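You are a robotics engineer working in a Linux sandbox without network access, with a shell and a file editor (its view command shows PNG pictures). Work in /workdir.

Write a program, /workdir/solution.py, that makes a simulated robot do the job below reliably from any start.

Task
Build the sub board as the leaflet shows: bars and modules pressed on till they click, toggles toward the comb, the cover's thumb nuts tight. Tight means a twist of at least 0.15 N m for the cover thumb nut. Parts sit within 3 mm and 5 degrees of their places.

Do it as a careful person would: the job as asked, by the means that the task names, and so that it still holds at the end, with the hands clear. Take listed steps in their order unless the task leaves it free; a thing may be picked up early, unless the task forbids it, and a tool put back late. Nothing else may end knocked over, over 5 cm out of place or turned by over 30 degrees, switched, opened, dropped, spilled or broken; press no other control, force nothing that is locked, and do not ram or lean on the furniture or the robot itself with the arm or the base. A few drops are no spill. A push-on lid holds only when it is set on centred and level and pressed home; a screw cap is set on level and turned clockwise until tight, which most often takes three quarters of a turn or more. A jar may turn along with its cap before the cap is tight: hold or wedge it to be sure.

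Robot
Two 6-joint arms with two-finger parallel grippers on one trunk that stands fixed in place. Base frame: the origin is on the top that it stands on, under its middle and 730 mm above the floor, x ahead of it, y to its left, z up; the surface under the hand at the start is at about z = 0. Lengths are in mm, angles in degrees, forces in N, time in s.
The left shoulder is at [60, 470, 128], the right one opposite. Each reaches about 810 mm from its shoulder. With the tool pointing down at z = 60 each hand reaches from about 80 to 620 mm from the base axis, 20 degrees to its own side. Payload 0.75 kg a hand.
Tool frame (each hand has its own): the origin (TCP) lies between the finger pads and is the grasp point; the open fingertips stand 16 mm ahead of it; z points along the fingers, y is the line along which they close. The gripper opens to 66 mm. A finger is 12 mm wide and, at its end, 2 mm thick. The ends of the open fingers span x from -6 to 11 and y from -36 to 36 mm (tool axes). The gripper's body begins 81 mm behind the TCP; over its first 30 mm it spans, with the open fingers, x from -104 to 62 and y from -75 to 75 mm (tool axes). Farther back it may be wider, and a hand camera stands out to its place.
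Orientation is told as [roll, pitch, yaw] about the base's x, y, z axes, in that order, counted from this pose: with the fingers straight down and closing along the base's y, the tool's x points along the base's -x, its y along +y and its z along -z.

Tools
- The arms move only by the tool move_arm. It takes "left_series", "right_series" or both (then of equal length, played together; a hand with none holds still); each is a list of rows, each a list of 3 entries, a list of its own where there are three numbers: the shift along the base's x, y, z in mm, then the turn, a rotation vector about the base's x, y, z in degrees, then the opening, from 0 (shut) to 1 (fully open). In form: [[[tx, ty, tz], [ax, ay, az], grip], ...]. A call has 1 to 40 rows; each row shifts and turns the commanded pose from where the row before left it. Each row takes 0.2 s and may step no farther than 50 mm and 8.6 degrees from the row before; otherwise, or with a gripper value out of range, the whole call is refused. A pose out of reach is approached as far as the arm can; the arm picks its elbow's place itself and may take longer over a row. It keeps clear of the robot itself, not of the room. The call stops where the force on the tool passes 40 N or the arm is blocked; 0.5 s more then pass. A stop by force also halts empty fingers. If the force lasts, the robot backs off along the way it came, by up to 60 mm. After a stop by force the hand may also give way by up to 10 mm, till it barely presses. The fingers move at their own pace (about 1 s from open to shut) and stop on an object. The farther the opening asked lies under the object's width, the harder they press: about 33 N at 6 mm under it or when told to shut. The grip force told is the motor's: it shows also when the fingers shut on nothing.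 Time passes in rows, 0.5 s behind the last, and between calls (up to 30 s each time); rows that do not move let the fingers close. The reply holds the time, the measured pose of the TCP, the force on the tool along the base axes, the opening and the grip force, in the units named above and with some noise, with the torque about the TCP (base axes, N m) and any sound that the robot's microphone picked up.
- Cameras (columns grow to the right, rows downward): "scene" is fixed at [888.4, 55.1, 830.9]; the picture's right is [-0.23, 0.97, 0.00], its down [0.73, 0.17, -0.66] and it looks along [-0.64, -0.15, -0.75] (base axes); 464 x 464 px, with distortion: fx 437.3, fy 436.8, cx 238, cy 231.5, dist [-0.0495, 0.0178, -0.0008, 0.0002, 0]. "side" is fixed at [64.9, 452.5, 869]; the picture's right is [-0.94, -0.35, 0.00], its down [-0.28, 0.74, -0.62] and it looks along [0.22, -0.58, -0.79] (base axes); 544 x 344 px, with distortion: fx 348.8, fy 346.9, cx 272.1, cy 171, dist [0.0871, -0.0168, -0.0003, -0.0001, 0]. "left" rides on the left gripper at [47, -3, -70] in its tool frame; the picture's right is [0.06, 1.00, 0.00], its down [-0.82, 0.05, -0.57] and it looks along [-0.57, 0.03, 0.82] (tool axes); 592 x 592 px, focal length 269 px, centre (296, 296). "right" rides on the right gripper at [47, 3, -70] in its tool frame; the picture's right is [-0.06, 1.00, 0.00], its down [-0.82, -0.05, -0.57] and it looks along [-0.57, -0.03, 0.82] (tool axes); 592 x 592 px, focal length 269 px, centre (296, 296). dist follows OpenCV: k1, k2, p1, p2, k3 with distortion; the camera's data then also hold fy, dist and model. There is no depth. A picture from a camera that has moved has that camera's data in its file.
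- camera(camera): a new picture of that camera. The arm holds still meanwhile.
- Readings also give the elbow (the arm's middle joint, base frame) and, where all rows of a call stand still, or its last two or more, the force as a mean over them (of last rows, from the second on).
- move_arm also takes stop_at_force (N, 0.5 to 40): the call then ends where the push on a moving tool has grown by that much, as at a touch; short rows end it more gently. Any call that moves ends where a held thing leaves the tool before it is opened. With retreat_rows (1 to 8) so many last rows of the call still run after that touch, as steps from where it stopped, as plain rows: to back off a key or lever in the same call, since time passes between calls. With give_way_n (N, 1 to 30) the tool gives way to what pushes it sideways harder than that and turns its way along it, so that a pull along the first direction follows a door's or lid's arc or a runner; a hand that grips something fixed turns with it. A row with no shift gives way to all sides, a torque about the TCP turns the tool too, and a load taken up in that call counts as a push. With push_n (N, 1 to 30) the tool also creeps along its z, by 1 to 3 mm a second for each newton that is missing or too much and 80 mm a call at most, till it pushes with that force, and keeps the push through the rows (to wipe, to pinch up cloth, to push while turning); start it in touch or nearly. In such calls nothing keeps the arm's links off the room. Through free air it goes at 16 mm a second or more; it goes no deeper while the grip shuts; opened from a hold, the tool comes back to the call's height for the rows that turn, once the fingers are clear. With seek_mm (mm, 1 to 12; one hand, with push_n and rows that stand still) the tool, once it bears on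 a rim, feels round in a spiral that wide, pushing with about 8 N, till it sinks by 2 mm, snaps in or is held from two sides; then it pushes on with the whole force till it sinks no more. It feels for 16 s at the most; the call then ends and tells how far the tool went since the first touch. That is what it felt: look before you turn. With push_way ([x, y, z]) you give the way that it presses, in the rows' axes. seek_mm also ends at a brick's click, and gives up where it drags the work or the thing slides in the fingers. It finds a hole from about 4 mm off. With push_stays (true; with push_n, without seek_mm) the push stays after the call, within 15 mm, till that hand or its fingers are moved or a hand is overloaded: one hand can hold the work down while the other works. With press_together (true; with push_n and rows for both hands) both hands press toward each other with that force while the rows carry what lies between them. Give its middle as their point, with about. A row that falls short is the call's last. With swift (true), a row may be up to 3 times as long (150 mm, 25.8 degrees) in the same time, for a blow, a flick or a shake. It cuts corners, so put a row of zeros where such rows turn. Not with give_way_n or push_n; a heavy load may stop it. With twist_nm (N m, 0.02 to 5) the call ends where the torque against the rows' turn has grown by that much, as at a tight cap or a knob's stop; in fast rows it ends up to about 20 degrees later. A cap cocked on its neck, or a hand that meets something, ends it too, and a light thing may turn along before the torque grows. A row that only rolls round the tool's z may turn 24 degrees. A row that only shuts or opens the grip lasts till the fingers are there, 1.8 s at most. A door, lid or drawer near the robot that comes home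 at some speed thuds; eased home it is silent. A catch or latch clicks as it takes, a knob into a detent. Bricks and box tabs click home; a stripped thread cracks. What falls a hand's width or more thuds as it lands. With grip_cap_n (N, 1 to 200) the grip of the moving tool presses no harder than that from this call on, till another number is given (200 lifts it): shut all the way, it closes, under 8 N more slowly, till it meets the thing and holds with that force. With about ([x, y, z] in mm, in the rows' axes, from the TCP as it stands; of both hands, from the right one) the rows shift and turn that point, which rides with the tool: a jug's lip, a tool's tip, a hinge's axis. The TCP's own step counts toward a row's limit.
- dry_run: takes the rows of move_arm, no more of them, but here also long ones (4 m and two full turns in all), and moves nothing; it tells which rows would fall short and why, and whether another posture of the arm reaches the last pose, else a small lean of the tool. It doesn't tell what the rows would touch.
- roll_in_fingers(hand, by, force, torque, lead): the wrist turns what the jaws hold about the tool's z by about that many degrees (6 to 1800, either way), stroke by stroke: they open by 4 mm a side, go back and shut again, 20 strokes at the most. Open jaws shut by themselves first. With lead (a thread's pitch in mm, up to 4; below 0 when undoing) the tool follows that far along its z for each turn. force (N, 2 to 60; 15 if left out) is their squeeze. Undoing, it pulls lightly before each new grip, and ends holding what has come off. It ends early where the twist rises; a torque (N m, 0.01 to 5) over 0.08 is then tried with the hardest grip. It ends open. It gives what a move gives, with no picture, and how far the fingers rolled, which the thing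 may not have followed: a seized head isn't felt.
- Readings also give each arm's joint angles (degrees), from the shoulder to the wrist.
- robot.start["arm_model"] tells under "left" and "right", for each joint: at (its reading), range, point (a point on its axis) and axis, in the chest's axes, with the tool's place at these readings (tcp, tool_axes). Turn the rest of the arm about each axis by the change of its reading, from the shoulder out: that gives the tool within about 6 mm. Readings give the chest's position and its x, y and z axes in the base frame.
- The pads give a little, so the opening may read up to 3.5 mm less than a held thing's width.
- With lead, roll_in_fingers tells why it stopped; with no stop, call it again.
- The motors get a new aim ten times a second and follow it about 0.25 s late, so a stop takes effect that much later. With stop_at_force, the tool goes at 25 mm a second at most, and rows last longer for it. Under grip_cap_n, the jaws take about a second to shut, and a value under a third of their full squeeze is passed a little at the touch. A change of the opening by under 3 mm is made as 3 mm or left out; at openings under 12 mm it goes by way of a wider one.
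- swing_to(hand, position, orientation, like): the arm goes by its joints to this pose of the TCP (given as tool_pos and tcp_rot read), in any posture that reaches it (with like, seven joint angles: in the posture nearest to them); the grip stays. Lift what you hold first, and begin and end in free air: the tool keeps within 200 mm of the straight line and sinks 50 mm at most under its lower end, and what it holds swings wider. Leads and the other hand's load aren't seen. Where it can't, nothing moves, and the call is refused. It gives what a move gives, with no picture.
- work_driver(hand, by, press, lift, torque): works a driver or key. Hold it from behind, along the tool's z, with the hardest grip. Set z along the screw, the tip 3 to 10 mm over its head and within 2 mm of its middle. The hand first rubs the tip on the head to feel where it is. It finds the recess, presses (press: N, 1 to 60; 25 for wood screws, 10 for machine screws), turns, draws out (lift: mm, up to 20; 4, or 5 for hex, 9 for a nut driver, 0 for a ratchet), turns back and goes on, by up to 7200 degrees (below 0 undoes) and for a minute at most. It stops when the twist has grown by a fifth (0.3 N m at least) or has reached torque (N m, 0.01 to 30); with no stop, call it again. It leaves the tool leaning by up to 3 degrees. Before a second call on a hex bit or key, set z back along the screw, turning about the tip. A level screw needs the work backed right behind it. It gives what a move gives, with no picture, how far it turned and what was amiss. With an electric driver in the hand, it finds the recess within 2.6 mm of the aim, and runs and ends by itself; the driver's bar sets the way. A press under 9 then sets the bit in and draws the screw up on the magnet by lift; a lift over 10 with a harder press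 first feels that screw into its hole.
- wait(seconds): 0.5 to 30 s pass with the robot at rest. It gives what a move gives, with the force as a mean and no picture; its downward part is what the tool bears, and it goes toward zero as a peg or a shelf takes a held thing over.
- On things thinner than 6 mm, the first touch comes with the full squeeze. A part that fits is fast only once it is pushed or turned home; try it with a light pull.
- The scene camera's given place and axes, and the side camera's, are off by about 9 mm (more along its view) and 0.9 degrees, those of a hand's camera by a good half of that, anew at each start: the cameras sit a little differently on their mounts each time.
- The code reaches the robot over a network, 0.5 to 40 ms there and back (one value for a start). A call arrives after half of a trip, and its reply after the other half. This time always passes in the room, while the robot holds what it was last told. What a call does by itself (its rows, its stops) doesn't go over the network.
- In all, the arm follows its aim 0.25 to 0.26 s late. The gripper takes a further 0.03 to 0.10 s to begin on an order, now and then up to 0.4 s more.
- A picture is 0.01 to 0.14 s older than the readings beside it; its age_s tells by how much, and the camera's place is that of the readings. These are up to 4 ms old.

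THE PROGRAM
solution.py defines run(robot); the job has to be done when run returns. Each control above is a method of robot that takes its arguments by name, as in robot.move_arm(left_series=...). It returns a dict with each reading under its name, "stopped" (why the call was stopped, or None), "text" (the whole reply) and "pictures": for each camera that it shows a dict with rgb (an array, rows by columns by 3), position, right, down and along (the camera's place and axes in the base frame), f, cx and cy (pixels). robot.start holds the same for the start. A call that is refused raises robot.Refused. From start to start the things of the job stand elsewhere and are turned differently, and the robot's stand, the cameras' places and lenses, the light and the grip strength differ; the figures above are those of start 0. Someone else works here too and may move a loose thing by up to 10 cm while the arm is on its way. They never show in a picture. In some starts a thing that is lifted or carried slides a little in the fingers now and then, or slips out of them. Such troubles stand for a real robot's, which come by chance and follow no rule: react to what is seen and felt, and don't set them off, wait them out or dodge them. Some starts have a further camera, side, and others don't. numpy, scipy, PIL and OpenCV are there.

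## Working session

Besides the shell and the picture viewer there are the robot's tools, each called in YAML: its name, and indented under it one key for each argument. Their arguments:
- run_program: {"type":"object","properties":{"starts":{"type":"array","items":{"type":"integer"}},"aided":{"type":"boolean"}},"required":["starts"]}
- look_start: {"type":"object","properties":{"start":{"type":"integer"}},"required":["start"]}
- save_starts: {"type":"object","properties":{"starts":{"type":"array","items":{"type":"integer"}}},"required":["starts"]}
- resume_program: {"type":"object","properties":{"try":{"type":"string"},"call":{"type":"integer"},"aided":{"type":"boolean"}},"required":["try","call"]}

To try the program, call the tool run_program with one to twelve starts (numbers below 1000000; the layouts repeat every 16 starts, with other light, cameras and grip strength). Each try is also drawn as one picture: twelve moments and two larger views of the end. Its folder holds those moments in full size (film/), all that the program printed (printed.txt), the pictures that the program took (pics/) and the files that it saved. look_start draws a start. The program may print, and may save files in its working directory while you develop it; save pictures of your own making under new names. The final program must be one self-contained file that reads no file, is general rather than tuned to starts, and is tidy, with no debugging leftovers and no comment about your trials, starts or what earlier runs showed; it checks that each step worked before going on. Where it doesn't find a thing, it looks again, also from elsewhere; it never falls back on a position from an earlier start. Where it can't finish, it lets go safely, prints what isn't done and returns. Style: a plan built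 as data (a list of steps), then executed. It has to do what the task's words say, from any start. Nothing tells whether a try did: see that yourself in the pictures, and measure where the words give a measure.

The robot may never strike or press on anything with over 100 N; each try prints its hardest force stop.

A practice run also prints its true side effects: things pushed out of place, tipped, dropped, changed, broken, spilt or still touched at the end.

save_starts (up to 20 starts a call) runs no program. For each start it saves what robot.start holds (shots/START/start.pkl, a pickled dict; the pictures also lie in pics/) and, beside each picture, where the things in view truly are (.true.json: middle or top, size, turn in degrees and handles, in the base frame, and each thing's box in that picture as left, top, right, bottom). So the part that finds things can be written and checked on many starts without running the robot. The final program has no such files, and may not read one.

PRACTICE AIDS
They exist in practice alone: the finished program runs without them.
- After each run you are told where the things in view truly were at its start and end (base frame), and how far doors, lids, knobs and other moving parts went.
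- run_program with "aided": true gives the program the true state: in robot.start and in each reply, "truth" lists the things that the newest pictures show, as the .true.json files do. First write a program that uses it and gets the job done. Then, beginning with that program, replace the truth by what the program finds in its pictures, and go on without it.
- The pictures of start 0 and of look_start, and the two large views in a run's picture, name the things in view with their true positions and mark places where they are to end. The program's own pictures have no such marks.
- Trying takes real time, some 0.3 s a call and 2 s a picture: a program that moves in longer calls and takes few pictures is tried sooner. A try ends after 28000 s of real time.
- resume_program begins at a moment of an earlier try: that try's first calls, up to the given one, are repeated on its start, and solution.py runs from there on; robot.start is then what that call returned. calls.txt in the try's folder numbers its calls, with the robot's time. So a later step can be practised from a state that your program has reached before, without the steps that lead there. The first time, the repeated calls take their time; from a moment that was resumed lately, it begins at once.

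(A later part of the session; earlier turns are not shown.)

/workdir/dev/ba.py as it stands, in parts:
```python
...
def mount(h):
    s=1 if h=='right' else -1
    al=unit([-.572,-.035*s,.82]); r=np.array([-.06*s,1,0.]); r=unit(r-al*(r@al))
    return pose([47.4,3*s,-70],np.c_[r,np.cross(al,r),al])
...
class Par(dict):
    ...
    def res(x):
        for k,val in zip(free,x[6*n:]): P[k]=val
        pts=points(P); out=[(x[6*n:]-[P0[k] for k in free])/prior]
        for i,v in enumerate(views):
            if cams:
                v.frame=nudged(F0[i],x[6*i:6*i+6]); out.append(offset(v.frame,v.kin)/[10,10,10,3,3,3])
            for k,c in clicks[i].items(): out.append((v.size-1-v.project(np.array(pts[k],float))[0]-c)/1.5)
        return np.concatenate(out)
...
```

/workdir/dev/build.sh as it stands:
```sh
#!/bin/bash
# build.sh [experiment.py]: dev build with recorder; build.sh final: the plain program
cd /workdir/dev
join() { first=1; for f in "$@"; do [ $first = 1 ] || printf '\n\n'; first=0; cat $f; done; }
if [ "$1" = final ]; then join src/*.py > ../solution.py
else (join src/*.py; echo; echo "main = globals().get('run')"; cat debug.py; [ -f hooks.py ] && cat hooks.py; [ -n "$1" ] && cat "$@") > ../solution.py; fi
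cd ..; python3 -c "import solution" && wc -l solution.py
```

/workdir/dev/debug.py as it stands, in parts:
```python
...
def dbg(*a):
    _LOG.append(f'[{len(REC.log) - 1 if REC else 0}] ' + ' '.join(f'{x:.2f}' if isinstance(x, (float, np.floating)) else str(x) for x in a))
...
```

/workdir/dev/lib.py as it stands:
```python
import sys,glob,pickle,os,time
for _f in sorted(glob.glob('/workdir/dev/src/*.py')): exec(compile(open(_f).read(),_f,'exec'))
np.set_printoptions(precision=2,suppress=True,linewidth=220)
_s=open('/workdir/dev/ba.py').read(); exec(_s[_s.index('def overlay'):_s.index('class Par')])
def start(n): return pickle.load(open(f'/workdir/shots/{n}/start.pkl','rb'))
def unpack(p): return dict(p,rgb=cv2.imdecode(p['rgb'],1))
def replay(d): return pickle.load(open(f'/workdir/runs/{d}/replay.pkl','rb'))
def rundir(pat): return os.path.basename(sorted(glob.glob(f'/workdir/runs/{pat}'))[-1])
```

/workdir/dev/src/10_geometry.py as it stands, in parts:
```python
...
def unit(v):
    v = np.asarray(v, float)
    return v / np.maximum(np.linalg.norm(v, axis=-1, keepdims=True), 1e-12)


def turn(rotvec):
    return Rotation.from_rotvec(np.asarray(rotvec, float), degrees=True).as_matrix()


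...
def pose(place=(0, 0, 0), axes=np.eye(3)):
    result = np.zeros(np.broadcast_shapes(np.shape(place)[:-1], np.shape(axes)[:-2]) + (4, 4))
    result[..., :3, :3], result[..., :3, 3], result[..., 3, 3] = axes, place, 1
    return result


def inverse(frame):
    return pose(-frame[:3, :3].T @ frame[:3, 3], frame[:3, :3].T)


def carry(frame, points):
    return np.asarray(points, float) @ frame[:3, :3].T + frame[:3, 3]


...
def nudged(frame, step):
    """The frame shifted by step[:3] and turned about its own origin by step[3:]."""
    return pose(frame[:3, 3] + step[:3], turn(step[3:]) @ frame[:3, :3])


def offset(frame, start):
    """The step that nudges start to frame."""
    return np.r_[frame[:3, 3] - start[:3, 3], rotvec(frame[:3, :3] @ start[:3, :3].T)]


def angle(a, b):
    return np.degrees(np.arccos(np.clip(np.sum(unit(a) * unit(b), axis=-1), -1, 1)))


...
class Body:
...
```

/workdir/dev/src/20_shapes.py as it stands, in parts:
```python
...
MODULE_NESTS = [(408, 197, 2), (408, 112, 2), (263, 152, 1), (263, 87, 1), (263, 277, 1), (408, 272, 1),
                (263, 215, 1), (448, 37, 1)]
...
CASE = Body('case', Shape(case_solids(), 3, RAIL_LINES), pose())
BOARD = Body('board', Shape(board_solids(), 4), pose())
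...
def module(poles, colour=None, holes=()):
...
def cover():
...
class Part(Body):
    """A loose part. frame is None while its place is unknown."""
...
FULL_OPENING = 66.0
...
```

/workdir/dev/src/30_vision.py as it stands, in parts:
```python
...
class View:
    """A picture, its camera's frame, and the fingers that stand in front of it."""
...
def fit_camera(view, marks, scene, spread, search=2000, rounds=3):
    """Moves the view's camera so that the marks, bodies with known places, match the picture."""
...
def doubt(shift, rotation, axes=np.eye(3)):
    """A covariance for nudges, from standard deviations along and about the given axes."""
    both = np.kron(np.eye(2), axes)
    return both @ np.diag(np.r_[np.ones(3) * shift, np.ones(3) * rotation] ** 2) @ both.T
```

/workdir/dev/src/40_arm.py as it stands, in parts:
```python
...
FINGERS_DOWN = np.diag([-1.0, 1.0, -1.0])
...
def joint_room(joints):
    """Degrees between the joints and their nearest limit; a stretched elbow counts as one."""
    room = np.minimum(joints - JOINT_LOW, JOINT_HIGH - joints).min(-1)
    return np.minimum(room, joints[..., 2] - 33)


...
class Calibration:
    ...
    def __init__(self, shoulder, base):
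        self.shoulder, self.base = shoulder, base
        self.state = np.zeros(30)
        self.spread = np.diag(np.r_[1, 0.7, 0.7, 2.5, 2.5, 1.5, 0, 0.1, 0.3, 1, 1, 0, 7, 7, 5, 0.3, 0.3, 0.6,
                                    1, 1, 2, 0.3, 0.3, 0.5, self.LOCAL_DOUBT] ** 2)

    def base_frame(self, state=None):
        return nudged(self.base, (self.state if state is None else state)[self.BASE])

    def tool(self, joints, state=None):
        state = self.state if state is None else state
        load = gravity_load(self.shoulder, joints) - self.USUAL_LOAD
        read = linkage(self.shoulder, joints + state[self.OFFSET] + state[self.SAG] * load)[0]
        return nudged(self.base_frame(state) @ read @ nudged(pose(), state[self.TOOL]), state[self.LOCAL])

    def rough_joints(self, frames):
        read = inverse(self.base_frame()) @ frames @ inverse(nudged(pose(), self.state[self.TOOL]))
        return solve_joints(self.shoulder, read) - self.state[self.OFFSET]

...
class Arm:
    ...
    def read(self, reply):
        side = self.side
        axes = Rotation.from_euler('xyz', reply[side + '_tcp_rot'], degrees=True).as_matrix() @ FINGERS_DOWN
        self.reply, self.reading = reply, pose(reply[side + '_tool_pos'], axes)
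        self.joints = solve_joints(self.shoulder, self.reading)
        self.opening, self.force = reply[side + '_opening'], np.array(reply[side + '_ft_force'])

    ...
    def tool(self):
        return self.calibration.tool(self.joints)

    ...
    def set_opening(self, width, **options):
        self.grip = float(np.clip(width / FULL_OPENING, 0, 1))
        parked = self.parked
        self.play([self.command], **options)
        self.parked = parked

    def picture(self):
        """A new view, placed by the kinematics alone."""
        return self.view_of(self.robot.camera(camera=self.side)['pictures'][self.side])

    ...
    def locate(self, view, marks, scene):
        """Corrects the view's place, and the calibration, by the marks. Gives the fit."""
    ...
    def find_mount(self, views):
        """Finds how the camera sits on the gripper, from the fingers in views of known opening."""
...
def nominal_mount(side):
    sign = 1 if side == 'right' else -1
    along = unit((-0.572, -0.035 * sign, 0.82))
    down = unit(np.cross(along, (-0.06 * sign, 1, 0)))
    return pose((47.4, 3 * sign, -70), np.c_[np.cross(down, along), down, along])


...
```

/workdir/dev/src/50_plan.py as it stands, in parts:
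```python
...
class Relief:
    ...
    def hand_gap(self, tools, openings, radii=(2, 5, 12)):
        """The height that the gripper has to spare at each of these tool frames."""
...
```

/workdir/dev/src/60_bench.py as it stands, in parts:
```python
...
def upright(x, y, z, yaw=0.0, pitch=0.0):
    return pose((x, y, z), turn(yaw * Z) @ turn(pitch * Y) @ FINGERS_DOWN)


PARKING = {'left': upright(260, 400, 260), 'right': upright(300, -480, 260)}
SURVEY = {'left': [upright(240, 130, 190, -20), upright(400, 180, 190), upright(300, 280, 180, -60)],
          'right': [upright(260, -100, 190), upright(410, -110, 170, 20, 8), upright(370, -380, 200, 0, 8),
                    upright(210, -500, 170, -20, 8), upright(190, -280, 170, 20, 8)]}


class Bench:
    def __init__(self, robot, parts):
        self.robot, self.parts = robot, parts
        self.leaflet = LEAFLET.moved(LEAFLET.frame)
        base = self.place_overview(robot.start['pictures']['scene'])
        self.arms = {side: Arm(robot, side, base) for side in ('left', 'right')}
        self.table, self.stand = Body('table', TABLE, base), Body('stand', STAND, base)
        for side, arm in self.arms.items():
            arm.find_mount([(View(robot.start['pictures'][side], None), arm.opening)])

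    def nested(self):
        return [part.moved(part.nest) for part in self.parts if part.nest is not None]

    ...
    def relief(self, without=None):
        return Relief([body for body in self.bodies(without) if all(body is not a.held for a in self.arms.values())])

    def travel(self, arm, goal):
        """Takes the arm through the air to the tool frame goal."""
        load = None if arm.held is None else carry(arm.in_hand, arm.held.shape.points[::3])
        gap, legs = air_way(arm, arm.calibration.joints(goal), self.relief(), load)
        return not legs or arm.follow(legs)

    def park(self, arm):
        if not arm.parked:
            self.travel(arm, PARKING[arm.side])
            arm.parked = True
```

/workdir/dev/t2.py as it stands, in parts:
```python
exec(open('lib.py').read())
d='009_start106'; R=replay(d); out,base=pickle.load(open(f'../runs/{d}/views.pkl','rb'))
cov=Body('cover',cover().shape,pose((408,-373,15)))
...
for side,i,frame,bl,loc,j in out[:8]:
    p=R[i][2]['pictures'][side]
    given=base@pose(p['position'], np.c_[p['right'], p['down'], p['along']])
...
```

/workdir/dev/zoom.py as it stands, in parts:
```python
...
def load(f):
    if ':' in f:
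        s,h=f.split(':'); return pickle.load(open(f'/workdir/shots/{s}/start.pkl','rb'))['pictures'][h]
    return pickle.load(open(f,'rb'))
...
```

```bash
cd /workdir/dev; cat > t3.py <<'E'
exec(open('lib.py').read())
cov=Body('cover',cover().shape,pose((408,-373,15)))
for d in sys.argv[1:]:
  R=replay(d); out,base,mount=pickle.load(open(f'../runs/{d}/views.pkl','rb')); res=[]
  last=np.zeros(6); print(d,offset(mount,nominal_mount('right')))
  for side,i,frame,bl,loc,j in out:
    p=R[i][2]['pictures'][side]
    v=View(unpack(p),frame,bl); best=None
    for g in (last,last*0,last+[0,0,-20,0,0,0]):
        v.frame=nudged(frame,g)
        fit=fit_camera(v,[CASE,BOARD,cov],[CASE,BOARD,cov],doubt(8,2),8000,5)
        if best is None or fit.score>best[0].score: best=fit,v.frame
        if fit.score>.6: break
    v.frame=best[1]; last=offset(v.frame,frame)
    e=offset(v.frame@inverse(mount),frame@inverse(mount)); A=turn(j[0]*Z)
    r=R[i-1][2]
    print(i,j,'%.2f %d'%(best[0].score,best[0].support),e[:3]@A,e[3:]@A,r['stopped'],r['right_ft_force'])
    res.append((j,v.frame,best[0].score))
  pickle.dump((res,base,mount),open(f'cal_{d}.pkl','wb'))
E
python3 t3.py 010_start106 010_start107
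```

```text
010_start106 [ 4.32 -2.15 -4.31 -0.5  -0.42  0.31]
3 [58.42  5.06 95.25  0.26 79.84 58.27] 0.80 557 [  3.57 -13.42  -1.02] [-1.15  3.33  0.57] None [1.0, 0.6, 3.7]
5 [58.17 17.21 77.59 -0.11 85.37 58.18] 0.78 601 [  4.06 -13.24  -0.95] [-1.06  3.34  0.56] None [-5.0, -7.2, -3.3]
7 [55.27 25.24 65.42 -0.11 89.5  55.27] 0.82 602 [  4.42 -12.14  -0.81] [-1.06  3.31  0.51] None [-6.2, -8.4, -3.2]
9 [53.02 31.67 54.61 -0.18 93.46 52.91] 0.78 598 [  5.11 -11.33  -0.9 ] [-1.    3.35  0.34] None [-8.2, -11.2, -4.8]
11 [51.12 37.49 44.58  0.13 97.77 51.04] 0.70 597 [  5.42 -10.66  -0.94] [-1.02  3.35  0.3 ] None [-9.6, -12.7, -4.9]
13 [ 49.91  41.2   38.02   0.13 100.63  49.84] 0.75 488 [  5.49 -10.08  -1.  ] [-1.01  3.46  0.18] None [-11.3, -13.2, -5.4]
15 [ 49.92  41.44  37.5    0.13 100.9   49.84] 0.76 490 [  5.37 -10.18  -1.06] [-0.97  3.41  0.18] None [-9.9, -11.0, -4.9]
17 [51.12 38.19 44.12  0.23 97.89 50.85] 0.78 546 [  5.21 -10.52  -1.03] [-0.99  3.35  0.27] None [13.2, 15.7, 4.4]
19 [53.01 32.45 53.71 -0.04 94.05 52.9 ] 0.81 594 [  4.69 -11.29  -0.81] [-1.    3.33  0.42] None [10.7, 14.5, 4.3]
21 [55.28 25.71 64.46 -0.2  89.94 55.18] 0.82 607 [  4.54 -12.31  -0.77] [-0.93  3.33  0.49] None [8.3, 12.9, 2.1]
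23 [57.64 16.74 78.42  0.3  84.55 57.61] 0.79 562 [  3.66 -12.98  -1.37] [-1.12  3.29  0.61] None [7.0, 9.8, 2.6]
25 [58.59  4.82 95.18  0.19 79.88 58.56] 0.76 551 [  3.79 -13.76  -1.02] [-1.07  3.32  0.58] None [5.4, 8.7, 2.7]
27 [52.66 23.26 70.13 11.57 95.69 52.48] 0.77 581 [  4.7  -11.74   0.34] [-0.96  3.27  1.11] None [-7.2, -8.4, -3.3]
29 [ 63.78  12.41  86.   -13.68  75.31  66.72] 0.71 710 [  3.12 -15.56  -1.61] [-1.05  3.24 -0.13] None [5.1, 11.1, 1.3]
31 [57.81 17.5  77.73 -0.11 84.93 57.62] 0.78 608 [  3.74 -13.13  -1.  ] [-1.    3.31  0.57] None [-6.3, -8.9, -3.7]
33 [57.71 19.07 84.99  0.17 76.05 57.47] 0.77 451 [  3.81 -13.15  -0.89] [-1.07  3.36  0.69] None [1.7, 1.1, 3.4]
35 [57.72 18.55 68.57  0.01 94.18 57.82] 0.81 651 [  4.41 -13.1   -0.7 ] [-1.03  3.33  0.42] None [-1.0, -0.2, -5.5]
37 [57.87 16.21 78.67 -0.17 84.41 -2.22] 0.69 714 [  3.65 -13.12  -1.04] [-1.07  3.51  0.51] None [7.2, 10.9, 1.9]
39 [57.8  16.98 77.76  0.01 85.06 87.7 ] 0.81 619 [  3.78 -12.9   -0.98] [-1.19  3.26  0.53] None [-5.5, -9.1, -3.1]
41 [ 44.94  20.23  73.14  -0.35  85.99 -45.34] 0.57 406 [ 6.23 -9.21 -0.75] [-1.11  3.55  0.54] None [-7.9, -7.2, -3.5]
43 [ 48.91  52.29  17.17   4.23 116.86  30.13] 0.82 491 [ -7.1   -9.41 -20.42] [-0.85  7.57  0.06] None [-6.1, -7.1, -2.1]
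45 [ 48.89  52.91  18.58   4.42 115.61  30.16] 0.83 476 [-2.83 -9.87 -2.97] [-1.02  3.31  0.13] stopped (right hand): the force on the tool passed its limit at 40 N (the readings are from after the stop); the commanded pose is now the measured one [-6.9, -8.9, -4.5]
47 [53.11 31.96 65.14 -8.41 71.65 35.13] 0.21 391 [  4.5   -2.08 -19.09] [-2.31  5.62  0.6 ] None [9.7, 12.7, 0.5]
49 [ 42.8   -3.49 105.54  -0.04  77.37 -27.29] 0.66 729 [  6.65 -10.13  -1.25] [-0.85  3.51  0.69] None [6.3, 5.8, 2.5]
51 [ 61.6   -7.39 109.67   0.1   77.7   11.48] 0.68 439 [  2.39 -15.35  -0.75] [-0.84  3.48  0.68] None [4.4, 7.5, 0.9]
010_start107 [-10.48  -0.56  13.14  -0.13  -0.4    0.33]
3 [58.95  2.35 98.48  0.04 79.3  59.14] 0.72 549 [-4.8   0.02 -1.19] [-0.12 -0.42  1.62] None [4.4, 7.7, 1.7]
5 [58.02 14.02 82.7   0.14 83.25 57.7 ] 0.73 496 [-5.53 -0.63 -1.5 ] [-0.   -0.52  1.71] None [-4.0, -7.2, -3.1]
7 [54.79 22.02 70.64  0.16 87.46 54.58] 0.77 479 [-5.27 -0.52 -1.35] [-0.05 -0.52  1.77] None [-6.2, -8.0, -2.3]
9 [52.77 28.08 60.56  0.02 91.51 52.57] 0.78 432 [-5.34 -0.79 -1.28] [ 0.03 -0.52  1.75] None [-7.3, -10.1, -4.2]
11 [51.06 32.93 52.25 -0.11 94.48 51.25] 0.73 409 [-5.06 -1.3  -1.58] [ 0.15 -0.42  1.8 ] None [-8.8, -10.4, -3.8]
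13 [49.7  35.66 47.86 -0.1  96.13 49.89] 0.77 556 [-5.36 -1.32 -1.18] [ 0.07 -0.53  1.78] None [-9.3, -10.3, -5.0]
15 [49.7  35.75 47.71 -0.1  96.2  49.89] 0.77 548 [-5.3  -1.48 -1.13] [ 0.06 -0.54  1.78] None [-7.5, -8.0, -3.7]
17 [50.96 33.38 52.35 -0.2  94.36 50.95] 0.72 388 [-4.64 -1.45 -1.18] [ 0.11 -0.39  1.78] None [10.7, 13.1, 3.3]
19 [52.96 28.16 60.96 -0.14 90.9  52.76] 0.80 419 [-5.03 -0.98 -1.13] [-0.01 -0.48  1.76] None [8.5, 11.6, 2.2]
21 [54.83 22.21 70.26  0.28 87.48 54.71] 0.78 469 [-5.   -0.47 -1.08] [-0.04 -0.53  1.81] None [7.6, 10.1, 2.9]
23 [57.81 14.43 82.17 -0.14 83.43 57.83] 0.75 457 [-4.84 -0.24 -0.74] [ 0.06 -0.56  1.74] None [6.1, 8.6, 1.4]
25 [58.76  2.12 98.52 -0.14 79.4  58.89] 0.77 588 [-4.73 -0.11 -1.4 ] [-0.06 -0.5   1.64] None [4.8, 7.5, 0.8]
27 [52.5  20.38 74.5  11.88 94.45 52.34] 0.75 481 [-5.24 -0.94 -1.52] [ 0.31 -0.82  1.61] None [-6.4, -6.0, -2.3]
29 [ 63.84   9.48  90.14 -13.66  73.9   66.86] 0.70 580 [-4.97  0.29 -1.35] [-0.08 -0.05  1.87] None [5.2, 8.4, 1.5]
31 [58.01 14.3  82.61 -0.14 83.12 57.82] 0.77 449 [-5.22 -0.51 -1.31] [-0.05 -0.53  1.79] None [-5.2, -7.3, -3.0]
33 [57.96 16.53 89.09  0.13 74.94 57.82] 0.78 397 [-5.57 -0.47 -1.42] [-0.04 -0.6   1.68] None [0.3, 1.0, 2.6]
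35 [57.89 13.91 72.72  0.36 93.36 57.72] 0.76 535 [-5.28  0.18 -2.05] [-0.08 -0.49  1.77] None [0.8, 1.5, -4.8]
37 [57.85 14.15 82.86 -0.21 83.18 -1.83] 0.60 639 [-5.22 -1.   -1.49] [ 0.16 -0.37  1.55] None [0.4, 1.5, 3.4]
39 [57.83 14.46 82.03  0.01 83.31 87.22] 0.79 666 [-5.15 -0.09 -1.45] [-0.04 -0.57  1.75] None [-2.5, -5.5, -1.3]
41 [ 44.66  17.62  77.44  -0.14  84.94 -44.93] 0.57 482 [-4.79 -1.97 -0.91] [-0.04 -0.31  1.8 ] None [-6.3, -5.0, -1.8]
43 [ 48.47  48.93  23.6    4.55 114.5   29.93] 0.77 390 [-5.38 -1.52 -1.41] [ 0.2  -0.68  1.77] None [-8.1, -9.9, -3.7]
45 [ 48.5   48.99  23.64   4.54 114.4   29.85] 0.76 390 [-5.48 -1.4  -1.25] [ 0.36 -0.69  1.67] None [2.9, 3.8, 2.4]
47 [53.   25.85 73.56 -8.61 68.32 34.93] 0.80 343 [-5.28 -0.66 -0.68] [-0.26 -0.31  1.73] None [7.3, 10.0, 0.3]
49 [ 41.96  -6.67 109.5    0.05  76.85 -27.75] 0.64 659 [-4.63 -2.87 -0.84] [ 0.08 -0.39  1.83] None [5.2, 5.1, 0.4]
51 [ 62.26 -10.75 113.29  -0.02  77.36  12.27] 0.58 414 [-5.13  0.24 -1.5 ] [-0.15 -0.6   1.89] None [1.3, 3.6, 0.0]
```

```bash
cd /workdir/dev
python3 - <<'E'
import re
s=open('src/60_bench.py').read()
s=s[:s.index("PARKING =")]+'''PARKING = {'left': upright(260, 400, 260), 'right': upright(300, -480, 260)}
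SURVEY = {'left': [(250, 70, -30), (300, 210, 0), (470, 170, 0)],
          'right': [(260, -120, 0), (440, -80, 0), (400, -360, 0), (200, -480, 0), (160, -260, 0)]}
SIGHT = unit((-0.2, 0, 1))


'''+s[s.index("class Bench"):]
s=s.replace('''        for side, arm in self.arms.items():
            arm.find_mount([(View(robot.start['pictures'][side], None), arm.opening)])
''','')
s+='''
    def viewpoint(self, arm, point, distance, yaw=None, earlier=()):
        """A tool frame from which the camera looks down on the point, unlike the earlier views."""
        outward = unit((point - carry(arm.calibration.base_frame(), arm.shoulder)) * (1, 1, 0))
        axes = np.array([turn(lean * np.cross(outward, Z)) @ turn(degrees * Z) @ FINGERS_DOWN
                         for lean in range(-10, 41, 5) for degrees in (range(0, 360, 30) if yaw is None else [yaw])])
        sights = axes @ SIGHT
        tools = pose(point - distance * sights - axes @ arm.mount[:3, 3], axes)
        joints = arm.calibration.rough_joints(tools)
        room = joint_room(joints)
        cost = (angle(sights, -Z) / 20) ** 2 + 6 * np.exp(-room / 8) + np.abs(joints - arm.joints).max(1) / 100
        for view in earlier:
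            cost += 3 * np.exp(-angle(sights, point - view.eye) / 12 - angle(axes[..., 1], view.frame[:3, 0]) / 60)
        cost[(room < 4) | (self.relief().hand_gap(tools, FULL_OPENING, (12, 12, 24)) < 12)] = np.inf
        return tools[cost.argmin()] if np.isfinite(cost.min()) else None
'''
open('src/60_bench.py','w').write(s)
E
cat > x1.py <<'E'
def main(robot):
    spec=[(2,'red',[]),(2,'black',[-9]),(1,'yellow',[0]),(1,'blue',[0]),(1,'blue',[0]),(1,'orange',[0]),(1,'green',[0]),(1,None,[])]
    parts=[Part(str(i),module(*s),(x,y,15)) for i,(s,(x,y,_)) in enumerate(zip(spec,MODULE_NESTS))]
    b=Bench(robot,parts); out=[]; mounts={}
    for p in parts: p.frame=p.nest
    dbg('base',offset(b.stand.frame,pose()))
    for side in ('left','right'):
        arm=b.arms[side]
        if side=='left' and b.arms['right'].tool()[1,3]>-300: b.park(b.arms['right'])
        for k,(x,y,yaw) in enumerate(SURVEY[side]):
            T=b.viewpoint(arm,np.array([x,y,15.]),270,yaw)
            if T is None: dbg('no viewpoint',x,y); continue
            b.travel(arm,T)
            if k==0:
                vs=[(View(robot.start['pictures'][side],None),66.)]
                sc=arm.find_mount(vs); dbg('mount1',sc,offset(arm.mount,nominal_mount(side)))
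                for w in (15,40,66):
                    arm.set_opening(w); vs.append((arm.picture(),arm.opening))
                sc=arm.find_mount(vs); dbg('mount4',sc,offset(arm.mount,nominal_mount(side)),[o for _,o in vs]); mounts[side]=arm.mount
            v=arm.picture(); F=v.frame; marks=[CASE,BOARD]+b.nested()
            fit=arm.locate(v,marks,marks); dbg(side,v.located,fit.score,fit.support,offset(v.frame,F),'miss',offset(arm.tool(),T),arm.joints)
            out.append((side,len(robot.log)-1,v.frame,v.blinds,v.located,arm.joints))
        dbg(arm.calibration.state.reshape(5,6)); b.park(arm)
    robot.camera(camera='scene'); out.append(('scene',len(robot.log)-1,b.overview,(),True,None))
    pickle.dump((out,b.stand.frame,mounts,{s:a.calibration.base_frame() for s,a in b.arms.items()}),open('views.pkl','wb'))
E
./build.sh x1.py
```

```text
1349 solution.py
```

run_program:
  starts: [112,113,114,115]
  aided: true

```text
start 112: the program ran to its end; ended at 40 s after 32 calls; force stops 0; side effects: none; picture: runs/011_start112/film.png
truly, at the start (base frame, mm): comb busbar middle [426.0, -113.0, 30.0], turned -90.0 degrees; cable entry middle [149.0, -305.0, 12.0], turned -32.0 degrees; cable entry middle [243.0, -320.0, 27.0], turned 101.0 degrees; cable entry middle [226.0, -472.0, 27.0], turned -3.0 degrees; sub board cover middle [408.0, -373.0, 43.0], turned -90.0 degrees; main switch middle [484.0, 183.0, 33.0], turned -83.0 degrees; earth leakage breaker middle [408.0, 112.0, 55.0], turned -90.0 degrees; twenty five amp breaker middle [263.0, 152.0, 55.0], turned -90.0 degrees; twenty amp breaker middle [263.0, 277.0, 55.0], turned -90.0 degrees; twenty amp breaker middle [263.0, 87.0, 55.0], turned -90.0 degrees;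 ten amp breaker middle [408.0, 272.0, 55.0], turned -90.0 degrees; six amp breaker middle [263.0, 215.0, 55.0], turned -90.0 degrees; blank module middle [448.0, 37.0, 51.0], turned -90.0 degrees; earth bar middle [479.0, -207.0, 22.0], turned 37.0 degrees; neutral bar middle [474.0, -29.0, 22.0], turned -9.0 degrees; cover thumb nut middle [226.0, -560.0, 9.0], turned 144.0 degrees
truly, at the end (base frame, mm): comb busbar middle [426.0, -113.0, 30.0], turned -90.0 degrees; cable entry middle [149.0, -305.0, 12.0], turned -32.0 degrees; cable entry middle [243.0, -320.0, 27.0], turned 101.0 degrees; cable entry middle [226.0, -472.0, 27.0], turned -3.0 degrees; sub board cover middle [408.0, -373.0, 43.0], turned -90.0 degrees; main switch middle [484.0, 183.0, 33.0], turned -83.0 degrees; earth leakage breaker middle [408.0, 112.0, 55.0], turned -90.0 degrees; twenty five amp breaker middle [263.0, 152.0, 55.0], turned -90.0 degrees; twenty amp breaker middle [263.0, 277.0, 55.0], turned -90.0 degrees; twenty amp breaker middle [263.0, 87.0, 55.0], turned -90.0 degrees; ten amp breaker middle [408.0, 272.0, 55.0], turned -90.0 degrees; six amp breaker middle [263.0, 215.0, 55.0], turned -90.0 degrees; blank module middle [448.0, 37.0, 51.0], turned -90.0 degrees; earth bar middle [479.0, -207.0, 22.0], turned 37.0 degrees; neutral bar middle [474.0, -29.0, 22.0], turned -9.0 degrees; cover thumb nut middle [226.0, -560.0, 9.0], turned 144.0 degrees

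start 113: the program ran to its end; ended at 38 s after 32 calls; force stops 0; side effects: none; picture: runs/011_start113/film.png
truly, at the start (base frame, mm): comb busbar middle [435.0, -159.0, 29.0], turned -96.0 degrees; cable entry middle [132.0, -197.0, 12.0], turned -89.0 degrees; cable entry middle [163.0, -330.0, 12.0], turned 158.0 degrees; cable entry middle [237.0, -509.0, 27.0], turned 80.0 degrees; sub board cover middle [408.0, -373.0, 43.0], turned -90.0 degrees; main switch middle [496.0, 194.0, 33.0], turned 1.0 degrees; earth leakage breaker middle [408.0, 112.0, 55.0], turned -90.0 degrees; twenty five amp breaker middle [263.0, 152.0, 55.0], turned -90.0 degrees; twenty amp breaker middle [263.0, 277.0, 55.0], turned -90.0 degrees; twenty amp breaker middle [263.0, 87.0, 55.0], turned -90.0 degrees; ten amp breaker middle [408.0, 272.0, 55.0], turned -90.0 degrees; six amp breaker middle [263.0, 215.0, 55.0], turned -90.0 degrees; blank module middle [448.0, 37.0, 51.0], turned -90.0 degrees; earth bar middle [483.0, -156.0, 28.0], turned -90.0 degrees; neutral bar middle [437.0, -21.0, 22.0], turned 106.0 degrees; cover thumb nut middle [221.0, -257.0, 24.0], turned 48.0 degrees
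truly, at the end (base frame, mm): comb busbar middle [435.0, -159.0, 29.0], turned -96.0 degrees; cable entry middle [132.0, -197.0, 12.0], turned -89.0 degrees; cable entry middle [163.0, -330.0, 12.0], turned 158.0 degrees; cable entry middle [237.0, -509.0, 27.0], turned 80.0 degrees; sub board cover middle [408.0, -373.0, 43.0], turned -90.0 degrees; main switch middle [496.0, 194.0, 33.0], turned 1.0 degrees; earth leakage breaker middle [408.0, 112.0, 55.0], turned -90.0 degrees; twenty five amp breaker middle [263.0, 152.0, 55.0], turned -90.0 degrees; twenty amp breaker middle [263.0, 277.0, 55.0], turned -90.0 degrees; twenty amp breaker middle [263.0, 87.0, 55.0], turned -90.0 degrees; ten amp breaker middle [408.0, 272.0, 55.0], turned -90.0 degrees; six amp breaker middle [263.0, 215.0, 55.0], turned -90.0 degrees; blank module middle [448.0, 37.0, 51.0], turned -90.0 degrees; earth bar middle [483.0, -156.0, 28.0], turned -90.0 degrees; neutral bar middle [437.0, -21.0, 22.0], turned 106.0 degrees; cover thumb nut middle [221.0, -257.0, 24.0], turned 48.0 degrees

start 114: the program ran to its end; ended at 40 s after 32 calls; force stops 0; side effects: none; picture: runs/011_start114/film.png
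truly, at the start (base frame, mm): comb busbar middle [426.0, -163.0, 30.0], turned -90.0 degrees; cable entry middle [236.0, -300.0, 27.0], turned 117.0 degrees; cable entry middle [181.0, -571.0, 12.0], turned 158.0 degrees; cable entry middle [215.0, -516.0, 27.0], turned -159.0 degrees; sub board cover middle [408.0, -423.0, 43.0], turned -90.0 degrees; main switch middle [491.0, 135.0, 33.0], turned -45.0 degrees; earth leakage breaker middle [408.0, 62.0, 55.0], turned -90.0 degrees; twenty five amp breaker middle [263.0, 102.0, 55.0], turned -90.0 degrees; twenty amp breaker middle [263.0, 227.0, 55.0], turned -90.0 degrees; twenty amp breaker middle [263.0, 37.0, 55.0], turned -90.0 degrees; ten amp breaker middle [408.0, 222.0, 55.0], turned -90.0 degrees; six amp breaker middle [263.0, 165.0, 55.0], turned -90.0 degrees; blank module middle [448.0, -13.0, 51.0], turned -90.0 degrees; earth bar middle [483.0, -206.0, 28.0], turned -90.0 degrees; neutral bar middle [483.0, -120.0, 28.0], turned -90.0 degrees; cover thumb nut middle [135.0, -244.0, 9.0], turned 1.0 degrees
truly, at the end (base frame, mm): comb busbar middle [426.0, -163.0, 30.0], turned -90.0 degrees; cable entry middle [236.0, -300.0, 27.0], turned 117.0 degrees; cable entry middle [181.0, -571.0, 12.0], turned 158.0 degrees; cable entry middle [215.0, -516.0, 27.0], turned -159.0 degrees; sub board cover middle [408.0, -423.0, 43.0], turned -90.0 degrees; main switch middle [491.0, 135.0, 33.0], turned -45.0 degrees; earth leakage breaker middle [408.0, 62.0, 55.0], turned -90.0 degrees; twenty five amp breaker middle [263.0, 102.0, 55.0], turned -90.0 degrees; twenty amp breaker middle [263.0, 227.0, 55.0], turned -90.0 degrees; twenty amp breaker middle [263.0, 37.0, 55.0], turned -90.0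 degrees; ten amp breaker middle [408.0, 222.0, 55.0], turned -90.0 degrees; six amp breaker middle [263.0, 165.0, 55.0], turned -90.0 degrees; blank module middle [448.0, -13.0, 51.0], turned -90.0 degrees; earth bar middle [483.0, -206.0, 28.0], turned -90.0 degrees; neutral bar middle [483.0, -120.0, 28.0], turned -90.0 degrees; cover thumb nut middle [135.0, -244.0, 9.0], turned 1.0 degrees

start 115: the program ran to its end; ended at 38 s after 32 calls; force stops 0; side effects: none; picture: runs/011_start115/film.png
truly, at the start (base frame, mm): comb busbar middle [426.0, -113.0, 30.0], turned -90.0 degrees; cable entry middle [188.0, -376.0, 27.0], turned -172.0 degrees; cable entry middle [134.0, -292.0, 12.0], turned -88.0 degrees; cable entry middle [196.0, -483.0, 27.0], turned -45.0 degrees; sub board cover middle [408.0, -373.0, 43.0], turned -90.0 degrees; main switch middle [488.0, 203.0, 33.0], turned 19.0 degrees; earth leakage breaker middle [408.0, 112.0, 55.0], turned -90.0 degrees; twenty five amp breaker middle [263.0, 152.0, 55.0], turned -90.0 degrees; twenty amp breaker middle [263.0, 277.0, 55.0], turned -90.0 degrees; twenty amp breaker middle [263.0, 87.0, 55.0], turned -90.0 degrees; ten amp breaker middle [408.0, 272.0, 55.0], turned -90.0 degrees; six amp breaker middle [263.0, 215.0, 55.0], turned -90.0 degrees; blank module middle [448.0, 37.0, 51.0], turned -90.0 degrees; earth bar middle [475.0, -160.0, 22.0], turned 106.0 degrees; neutral bar middle [483.0, -70.0, 28.0], turned -90.0 degrees; cover thumb nut middle [130.0, -340.0, 9.0], turned 16.0 degrees
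truly, at the end (base frame, mm): comb busbar middle [426.0, -113.0, 30.0], turned -90.0 degrees; cable entry middle [188.0, -376.0, 27.0], turned -172.0 degrees; cable entry middle [134.0, -292.0, 12.0], turned -88.0 degrees; cable entry middle [196.0, -483.0, 27.0], turned -45.0 degrees; sub board cover middle [408.0, -373.0, 43.0], turned -90.0 degrees; main switch middle [488.0, 203.0, 33.0], turned 19.0 degrees; earth leakage breaker middle [408.0, 112.0, 55.0], turned -90.0 degrees; twenty five amp breaker middle [263.0, 152.0, 55.0], turned -90.0 degrees; twenty amp breaker middle [263.0, 277.0, 55.0], turned -90.0 degrees; twenty amp breaker middle [263.0, 87.0, 55.0], turned -90.0 degrees; ten amp breaker middle [408.0, 272.0, 55.0], turned -90.0 degrees; six amp breaker middle [263.0, 215.0, 55.0], turned -90.0 degrees; blank module middle [448.0, 37.0, 51.0], turned -90.0 degrees; earth bar middle [475.0, -160.0, 22.0], turned 106.0 degrees; neutral bar middle [483.0, -70.0, 28.0], turned -90.0 degrees; cover thumb nut middle [130.0, -340.0, 9.0], turned 16.0 degrees
```

```bash
cd /workdir/runs; for d in 011_*; do echo $d; cut -c1-190 $d/log.txt; done
```

```text
011_start112
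[0] base [-0.71 -1.23  0.    0.    0.   -0.01]
[2] mount1 0.92 [-0.35 -1.63  3.15 -0.31 -0.34 -0.01]
[8] mount4 0.85 [-0.26 -1.54  3.1  -0.31 -0.41  0.05] [66.0, 14.7, 39.6, 65.7]
[9] left True 0.71 1358.47 [ 1.55 -2.16 -7.27  3.16 -3.42  0.22] miss [ 5.69  1.32 -5.75  3.22 -3.27  0.22] [-64.49  15.23  73.38  -0.11  91.56 -34.5 ]
[11] left True 0.72 1482.61 [ 1.25 -1.16  0.93 -0.15 -0.05  0.03] miss [ 0.88 -1.64  0.63 -0.24  0.25 -0.39] [-45.64   3.37  88.08  -4.67  92.37 -45.11]
[13] left True 0.62 932.34 [ 0.17 -0.3   1.93 -0.17 -0.08 -0.07] miss [ 1.13  0.79  2.21 -0.16 -0.36  0.22] [-34.49  20.48  64.21  -4.13  88.8  -34.66]
[13] [[-0.7   0.34  0.31  3.79  0.64 -1.01]
 [ 0.   -0.   -0.01 -0.16  0.01  0.  ]
 [ 0.76 -2.12 -2.27  0.2  -0.34 -0.32]
 [ 0.1  -0.17  0.43 -0.09 -0.02 -0.11]
 [ 0.08 -0.11  0.45 -0.04 -0.01 -0.01]]
[15] mount1 0.79 [ 3.54 -1.44 -2.65 -0.13 -0.4  -0.22]
[21] mount4 0.81 [ 3.6  -1.63 -2.62 -0.17 -0.45 -0.31] [66.0, 15.3, 40.2, 66.0]
[22] right True 0.66 453.81 [ 4.7  -1.78  3.43 -0.08  1.95 -1.57] miss [ 5.89 -2.38  0.53 -0.18  1.85 -1.76] [60.4   8.17 83.38 -0.14 88.49 60.6 ]
[24] right True 0.78 687.15 [-1.45  1.1  -0.87 -0.06  0.09 -0.06] miss [-0.27 -2.28  1.79  0.16 -0.11 -0.37] [46.6  22.71 63.48 -1.61 82.46 45.4 ]
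[26] right True 0.64 199.46 [-0.21 -0.53 -3.01 -0.04  0.22  0.06] miss [-0.65 -0.97 -2.02 -0.15  0.09  0.05] [18.8   4.96 88.02 -1.66 90.78 17.26]
[28] right True 0.66 163.67 [ 0.45 -0.83  1.88 -0.14  0.19 -0.05] miss [ 0.63 -0.36  1.98 -0.48  0.12  0.19] [ -2.96 -30.03 122.57  -1.67  95.75  -4.68]
[30] right True 0.69 352.25 [ 0.3  -0.34  0.63  0.06 -0.01 -0.03] miss [ 2.09 -2.01 -2.68 -0.64  0.14 -0.09] [ 66.06 -17.37 113.28  -1.65  88.74  64.64]
[30] [[-0.36  0.01 -0.2   0.9   1.32  1.08]
 [ 0.   -0.02 -0.02  0.06  0.1   0.  ]
 [ 2.32  0.74  2.34  0.32  0.44  0.01]
 [-0.13  0.09 -0.5  -0.1   0.09  0.12]
 [ 0.09 -0.1   0.33  0.01  0.02 -0.02]]
[32] cpu 6.76
011_start113
[0] base [ 0.28 12.86  0.    0.    0.   -0.08]
[2] mount1 0.85 [-3.62 -2.43 -2.67 -0.57 -0.45 -0.01]
[8] mount4 0.83 [-3.53 -2.48 -2.53 -0.62 -0.55 -0.  ] [66.0, 14.7, 39.9, 65.7]
[9] left True 0.73 1225.51 [ -0.6  -15.05  -2.56   1.15  -2.03   1.42] miss [  3.27 -10.66  -5.2    1.65  -1.89   1.34] [-65.25  17.72  70.33   0.1   92.5  -35.24]
[11] left True 0.72 1436.19 [-0.55 -0.94 -1.13  0.17  0.04 -0.14] miss [-1.27 -1.2  -3.52  0.08 -0.11 -0.48] [-47.23   3.12  90.64  -2.25  90.94 -45.59]
[13] left True 0.63 966.87 [ 0.02 -0.46 -0.01 -0.04  0.17  0.05] miss [-1.53 -2.39 -0.87  0.03  0.15  0.22] [-35.81  20.79  65.78  -2.28  88.31 -34.82]
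[13] [[ -0.43   0.09   0.07   2.17   0.09  -1.71]
 [  0.    -0.02   0.    -0.06   0.1    0.  ]
 [ -1.4  -13.69  -0.73   0.06  -0.    -0.18]
 [  0.12  -0.13   0.1   -0.05  -0.07  -0.19]
 [ -0.1   -0.15  -0.03  -0.     0.05   0.  ]]
[15] mount1 0.75 [-3.53 -0.88 -1.2   0.   -0.09  0.04]
[21] mount4 0.76 [-3.57 -0.77 -1.2   0.1  -0.04  0.07] [66.0, 14.7, 39.7, 65.5]
[22] right True 0.61 424.84 [-2.67 -8.18 -3.37 -0.02 -4.27  1.3 ] miss [ 4.95 -6.9  -0.07 -0.13 -4.17  1.15] [59.55  5.58 86.65  0.04 87.91 59.65]
[24] right True 0.75 679.62 [-1.92  1.71 -1.57 -0.05 -0.05 -0.09] miss [-1.42  1.46 -1.43  0.16 -0.24 -0.16] [44.86 22.92 63.38  3.52 85.57 46.01]
[26] right True 0.62 184.96 [ 1.82  0.43 -2.56 -0.44  0.08 -0.06] miss [ 2.83 -1.4  -2.   -0.26  0.35  0.04] [15.74  6.1  85.95  3.84 95.27 16.66]
[28] right True 0.68 143.83 [ 0.74 -1.14  1.71 -0.26  0.16 -0.06] miss [-0.32  1.16  1.29 -0.22 -0.07  0.06] [ -6.75 -29.5  121.46   4.06  99.55  -5.87]
[30] right True 0.63 375.44 [-0.11 -1.56 -1.01  0.26 -0.01  0.  ] miss [ 0.57 -1.29 -5.07 -0.18  0.55 -0.08] [ 63.01 -17.82 113.09   4.36  92.48  64.08]
[30] [[ 1.45 -0.31 -0.11 -4.35 -1.73  0.39]
 [ 0.   -0.01 -0.03  0.12  0.16  0.  ]
 [-6.72 -9.37 -1.98  0.25  0.32  0.05]
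 [ 0.11 -0.08 -0.27 -0.09  0.09  0.04]
 [-0.09 -0.4  -0.5   0.1   0.01 -0.  ]]
[32] cpu 6.73
011_start114
[0] base [ 1.61 46.68 -0.    0.    0.   -0.08]
[2] mount1 0.89 [ 6.11 -0.42 -2.7  -0.6  -0.14 -0.17]
[8] mount4 0.83 [ 6.08 -0.35 -2.95 -0.65 -0.08 -0.09] [66.0, 15.0, 40.0, 66.0]
[9] left True 0.67 1251.64 [-0.13  7.01  0.39 -0.66  2.37 -1.39] miss [-2.88  4.18  0.49 -1.13  2.39 -1.16] [-67.1   24.75  58.39  -0.2   96.46 -37.42]
[11] left True 0.71 1477.42 [-0.78  0.84  0.66 -0.24  0.03  0.08] miss [-1.83  0.49 -0.67 -0.16  0.09 -0.33] [-53.03  12.43  78.03   2.48  94.29 -53.81]
[13] left True 0.62 925.57 [ 0.19  1.37  0.61 -0.08 -0.08  0.  ] miss [-0.15  1.73  0.32  0.18  0.06  0.16] [-41.06  22.51  63.79   2.68  83.68 -42.33]
[13] [[ 0.61  0.17 -0.01 -2.53  0.09  1.7 ]
 [ 0.    0.   -0.02  0.08  0.1   0.  ]
 [ 0.1   5.29 -0.33 -0.02 -0.09  0.25]
 [-0.04  0.02 -0.12  0.03  0.09  0.19]
 [ 0.08  0.17  0.14 -0.08  0.01 -0.01]]
[15] mount1 0.76 [-1.36 -3.32  4.53 -0.24 -0.52  0.4 ]
[21] mount4 0.80 [-1.3  -3.35  4.7  -0.23 -0.62  0.4 ] [66.0, 15.2, 40.2, 66.0]
[22] right True 0.68 435.97 [-2.45  3.63 -2.61 -0.24 -0.37  2.2 ] miss [ 0.26  6.5  -3.7  -0.16 -0.3   2.12] [57.06  6.63 85.64  0.12 92.69 57.06]
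[24] right True 0.76 496.67 [-0.37 -1.96  0.79  0.01 -0.22  0.08] miss [-0.2  -2.4   1.41  0.09 -0.16 -0.06] [41.76 22.45 61.25  0.58 91.28 43.99]
[26] right True 0.65 201.23 [-0.46  0.04 -0.63  0.41  0.09 -0.04] miss [ 0.67  0.11 -0.2   0.34  0.15 -0.08] [ 9.77  2.89 88.82  0.59 93.49 11.96]
[28] right True 0.69 170.75 [ 1.07 -1.89  1.6   0.18  0.18  0.06] miss [-0.15 -1.02  2.23 -0.31 -0.17 -0.07] [-23.75 -27.99 119.44  -0.14  97.85 -21.51]
[30] right True 0.69 402.96 [-0.48  0.34  0.2   0.1  -0.2  -0.07] miss [ 0.01  1.53 -3.89 -0.53  0.29 -0.18] [ 58.94 -26.   118.56   0.73  92.97  61.21]
[30] [[ 0.31  0.53 -0.1  -0.42 -0.15 -1.69]
 [ 0.   -0.06 -0.01 -0.16  0.1   0.  ]
 [-2.09  3.5   0.22  0.09 -0.12  0.01]
 [ 0.01  0.15 -0.3  -0.12 -0.15 -0.19]
 [-0.14  0.16  0.17  0.04 -0.1  -0.03]]
[32] cpu 6.72
011_start115
[0] base [-4.05 -7.24  0.    0.    0.   -0.06]
[2] mount1 0.85 [ 2.07 -5.07  1.69 -0.1  -0.33  0.52]
[8] mount4 0.77 [ 2.21 -5.02  1.83 -0.13 -0.46  0.57] [66.0, 15.6, 40.3, 66.1]
[9] left True 0.67 1325.01 [ 6.38  7.11 -4.31  3.15 -2.04  0.45] miss [ 8.74 12.54 -6.17  3.28 -2.05  0.4 ] [-63.76  21.52  64.6    0.07  98.99 -33.75]
[11] left True 0.71 1477.45 [ 2.42 -1.41  0.13 -0.06 -0.05 -0.04] miss [ 2.73 -2.66  1.71  0.04 -0.07 -0.06] [-45.98   3.5   88.06  -3.08  91.58 -45.78]
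[13] left True 0.60 941.00 [ 0.41 -0.38  1.15 -0.15  0.05  0.04] miss [ 1.36 -0.33  0.32 -0.04  0.16  0.05] [-34.7   20.8   64.38  -3.16  88.14 -34.57]
[13] [[-0.31  0.2   0.21  2.87  1.49 -0.84]
 [ 0.   -0.01 -0.05 -0.05 -0.17  0.  ]
 [ 5.01  4.8  -1.29  0.05 -0.13 -0.38]
 [ 0.03 -0.13  0.44 -0.05 -0.01 -0.09]
 [ 0.17 -0.08  0.29 -0.04  0.03  0.01]]
[15] mount1 0.80 [ 1.16 -0.27 -4.89 -0.23 -0.06 -0.09]
[21] mount4 0.81 [ 1.13 -0.33 -5.03 -0.24 -0.01 -0.11] [66.0, 15.6, 40.3, 66.1]
[22] right True 0.69 439.86 [ 1.56 15.21 -9.24 -2.7  -5.98  2.28] miss [13.07 13.18 -3.67 -2.7  -5.81  2.01] [60.19  9.36 81.68  0.12 89.14 60.49]
[24] right True 0.80 704.43 [-1.38  0.42 -0.61 -0.14 -0.1   0.04] miss [-1.64  2.18  2.86  0.21 -0.15  0.1 ] [43.28 22.34 63.36  6.71 84.77 45.33]
[26] right True 0.66 208.89 [ 0.96  0.01 -0.7   0.16  0.05 -0.08] miss [ 1.29  1.21 -0.21  0.03  0.09 -0.08] [14.67  5.64 86.92  6.48 93.43 16.82]
[28] right True 0.68 149.25 [ 1.54 -0.85  1.25 -0.15  0.22 -0.07] miss [ 1.74 -2.07 -0.42 -0.61  0.03 -0.01] [ -8.99 -28.88 122.57   5.76  97.02  -6.91]
[30] right True 0.67 391.42 [-0.27 -0.51 -0.86 -0.04 -0.09 -0.03] miss [-0.97 -2.58 -4.9  -0.53  0.61  0.02] [ 61.16 -19.23 114.85   6.89  90.74  63.16]
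[30] [[ 1.68  0.59 -0.09 -6.34 -1.2   0.01]
 [ 0.   -0.02  0.03 -0.07  0.34  0.  ]
 [-3.26 10.78 -1.42 -0.13 -0.01  0.48]
 [ 0.12  0.27 -0.35 -0.01 -0.13  0.  ]
 [-0.08 -0.19 -0.33 -0.02 -0.04 -0.02]]
[32] cpu 6.52
```

```bash
cd /workdir/dev; python3 - <<'E'
s=open('x1.py').read()
s=s.replace('''                for w in (15,40,66):
                    arm.set_opening(w); vs.append((arm.picture(),arm.opening))
''','''                vs.append((arm.picture(),arm.opening))
''')
open('x1.py','w').write(s)
s=open('src/40_arm.py').read()
s=s.replace("np.r_[1, 0.7, 0.7, 2.5, 2.5, 1.5,","np.r_[1, 0.7, 0.7, 3.2, 2.5, 1.5,")
open('src/40_arm.py','w').write(s)
E
./build.sh x1.py
```

```text
1348 solution.py
```

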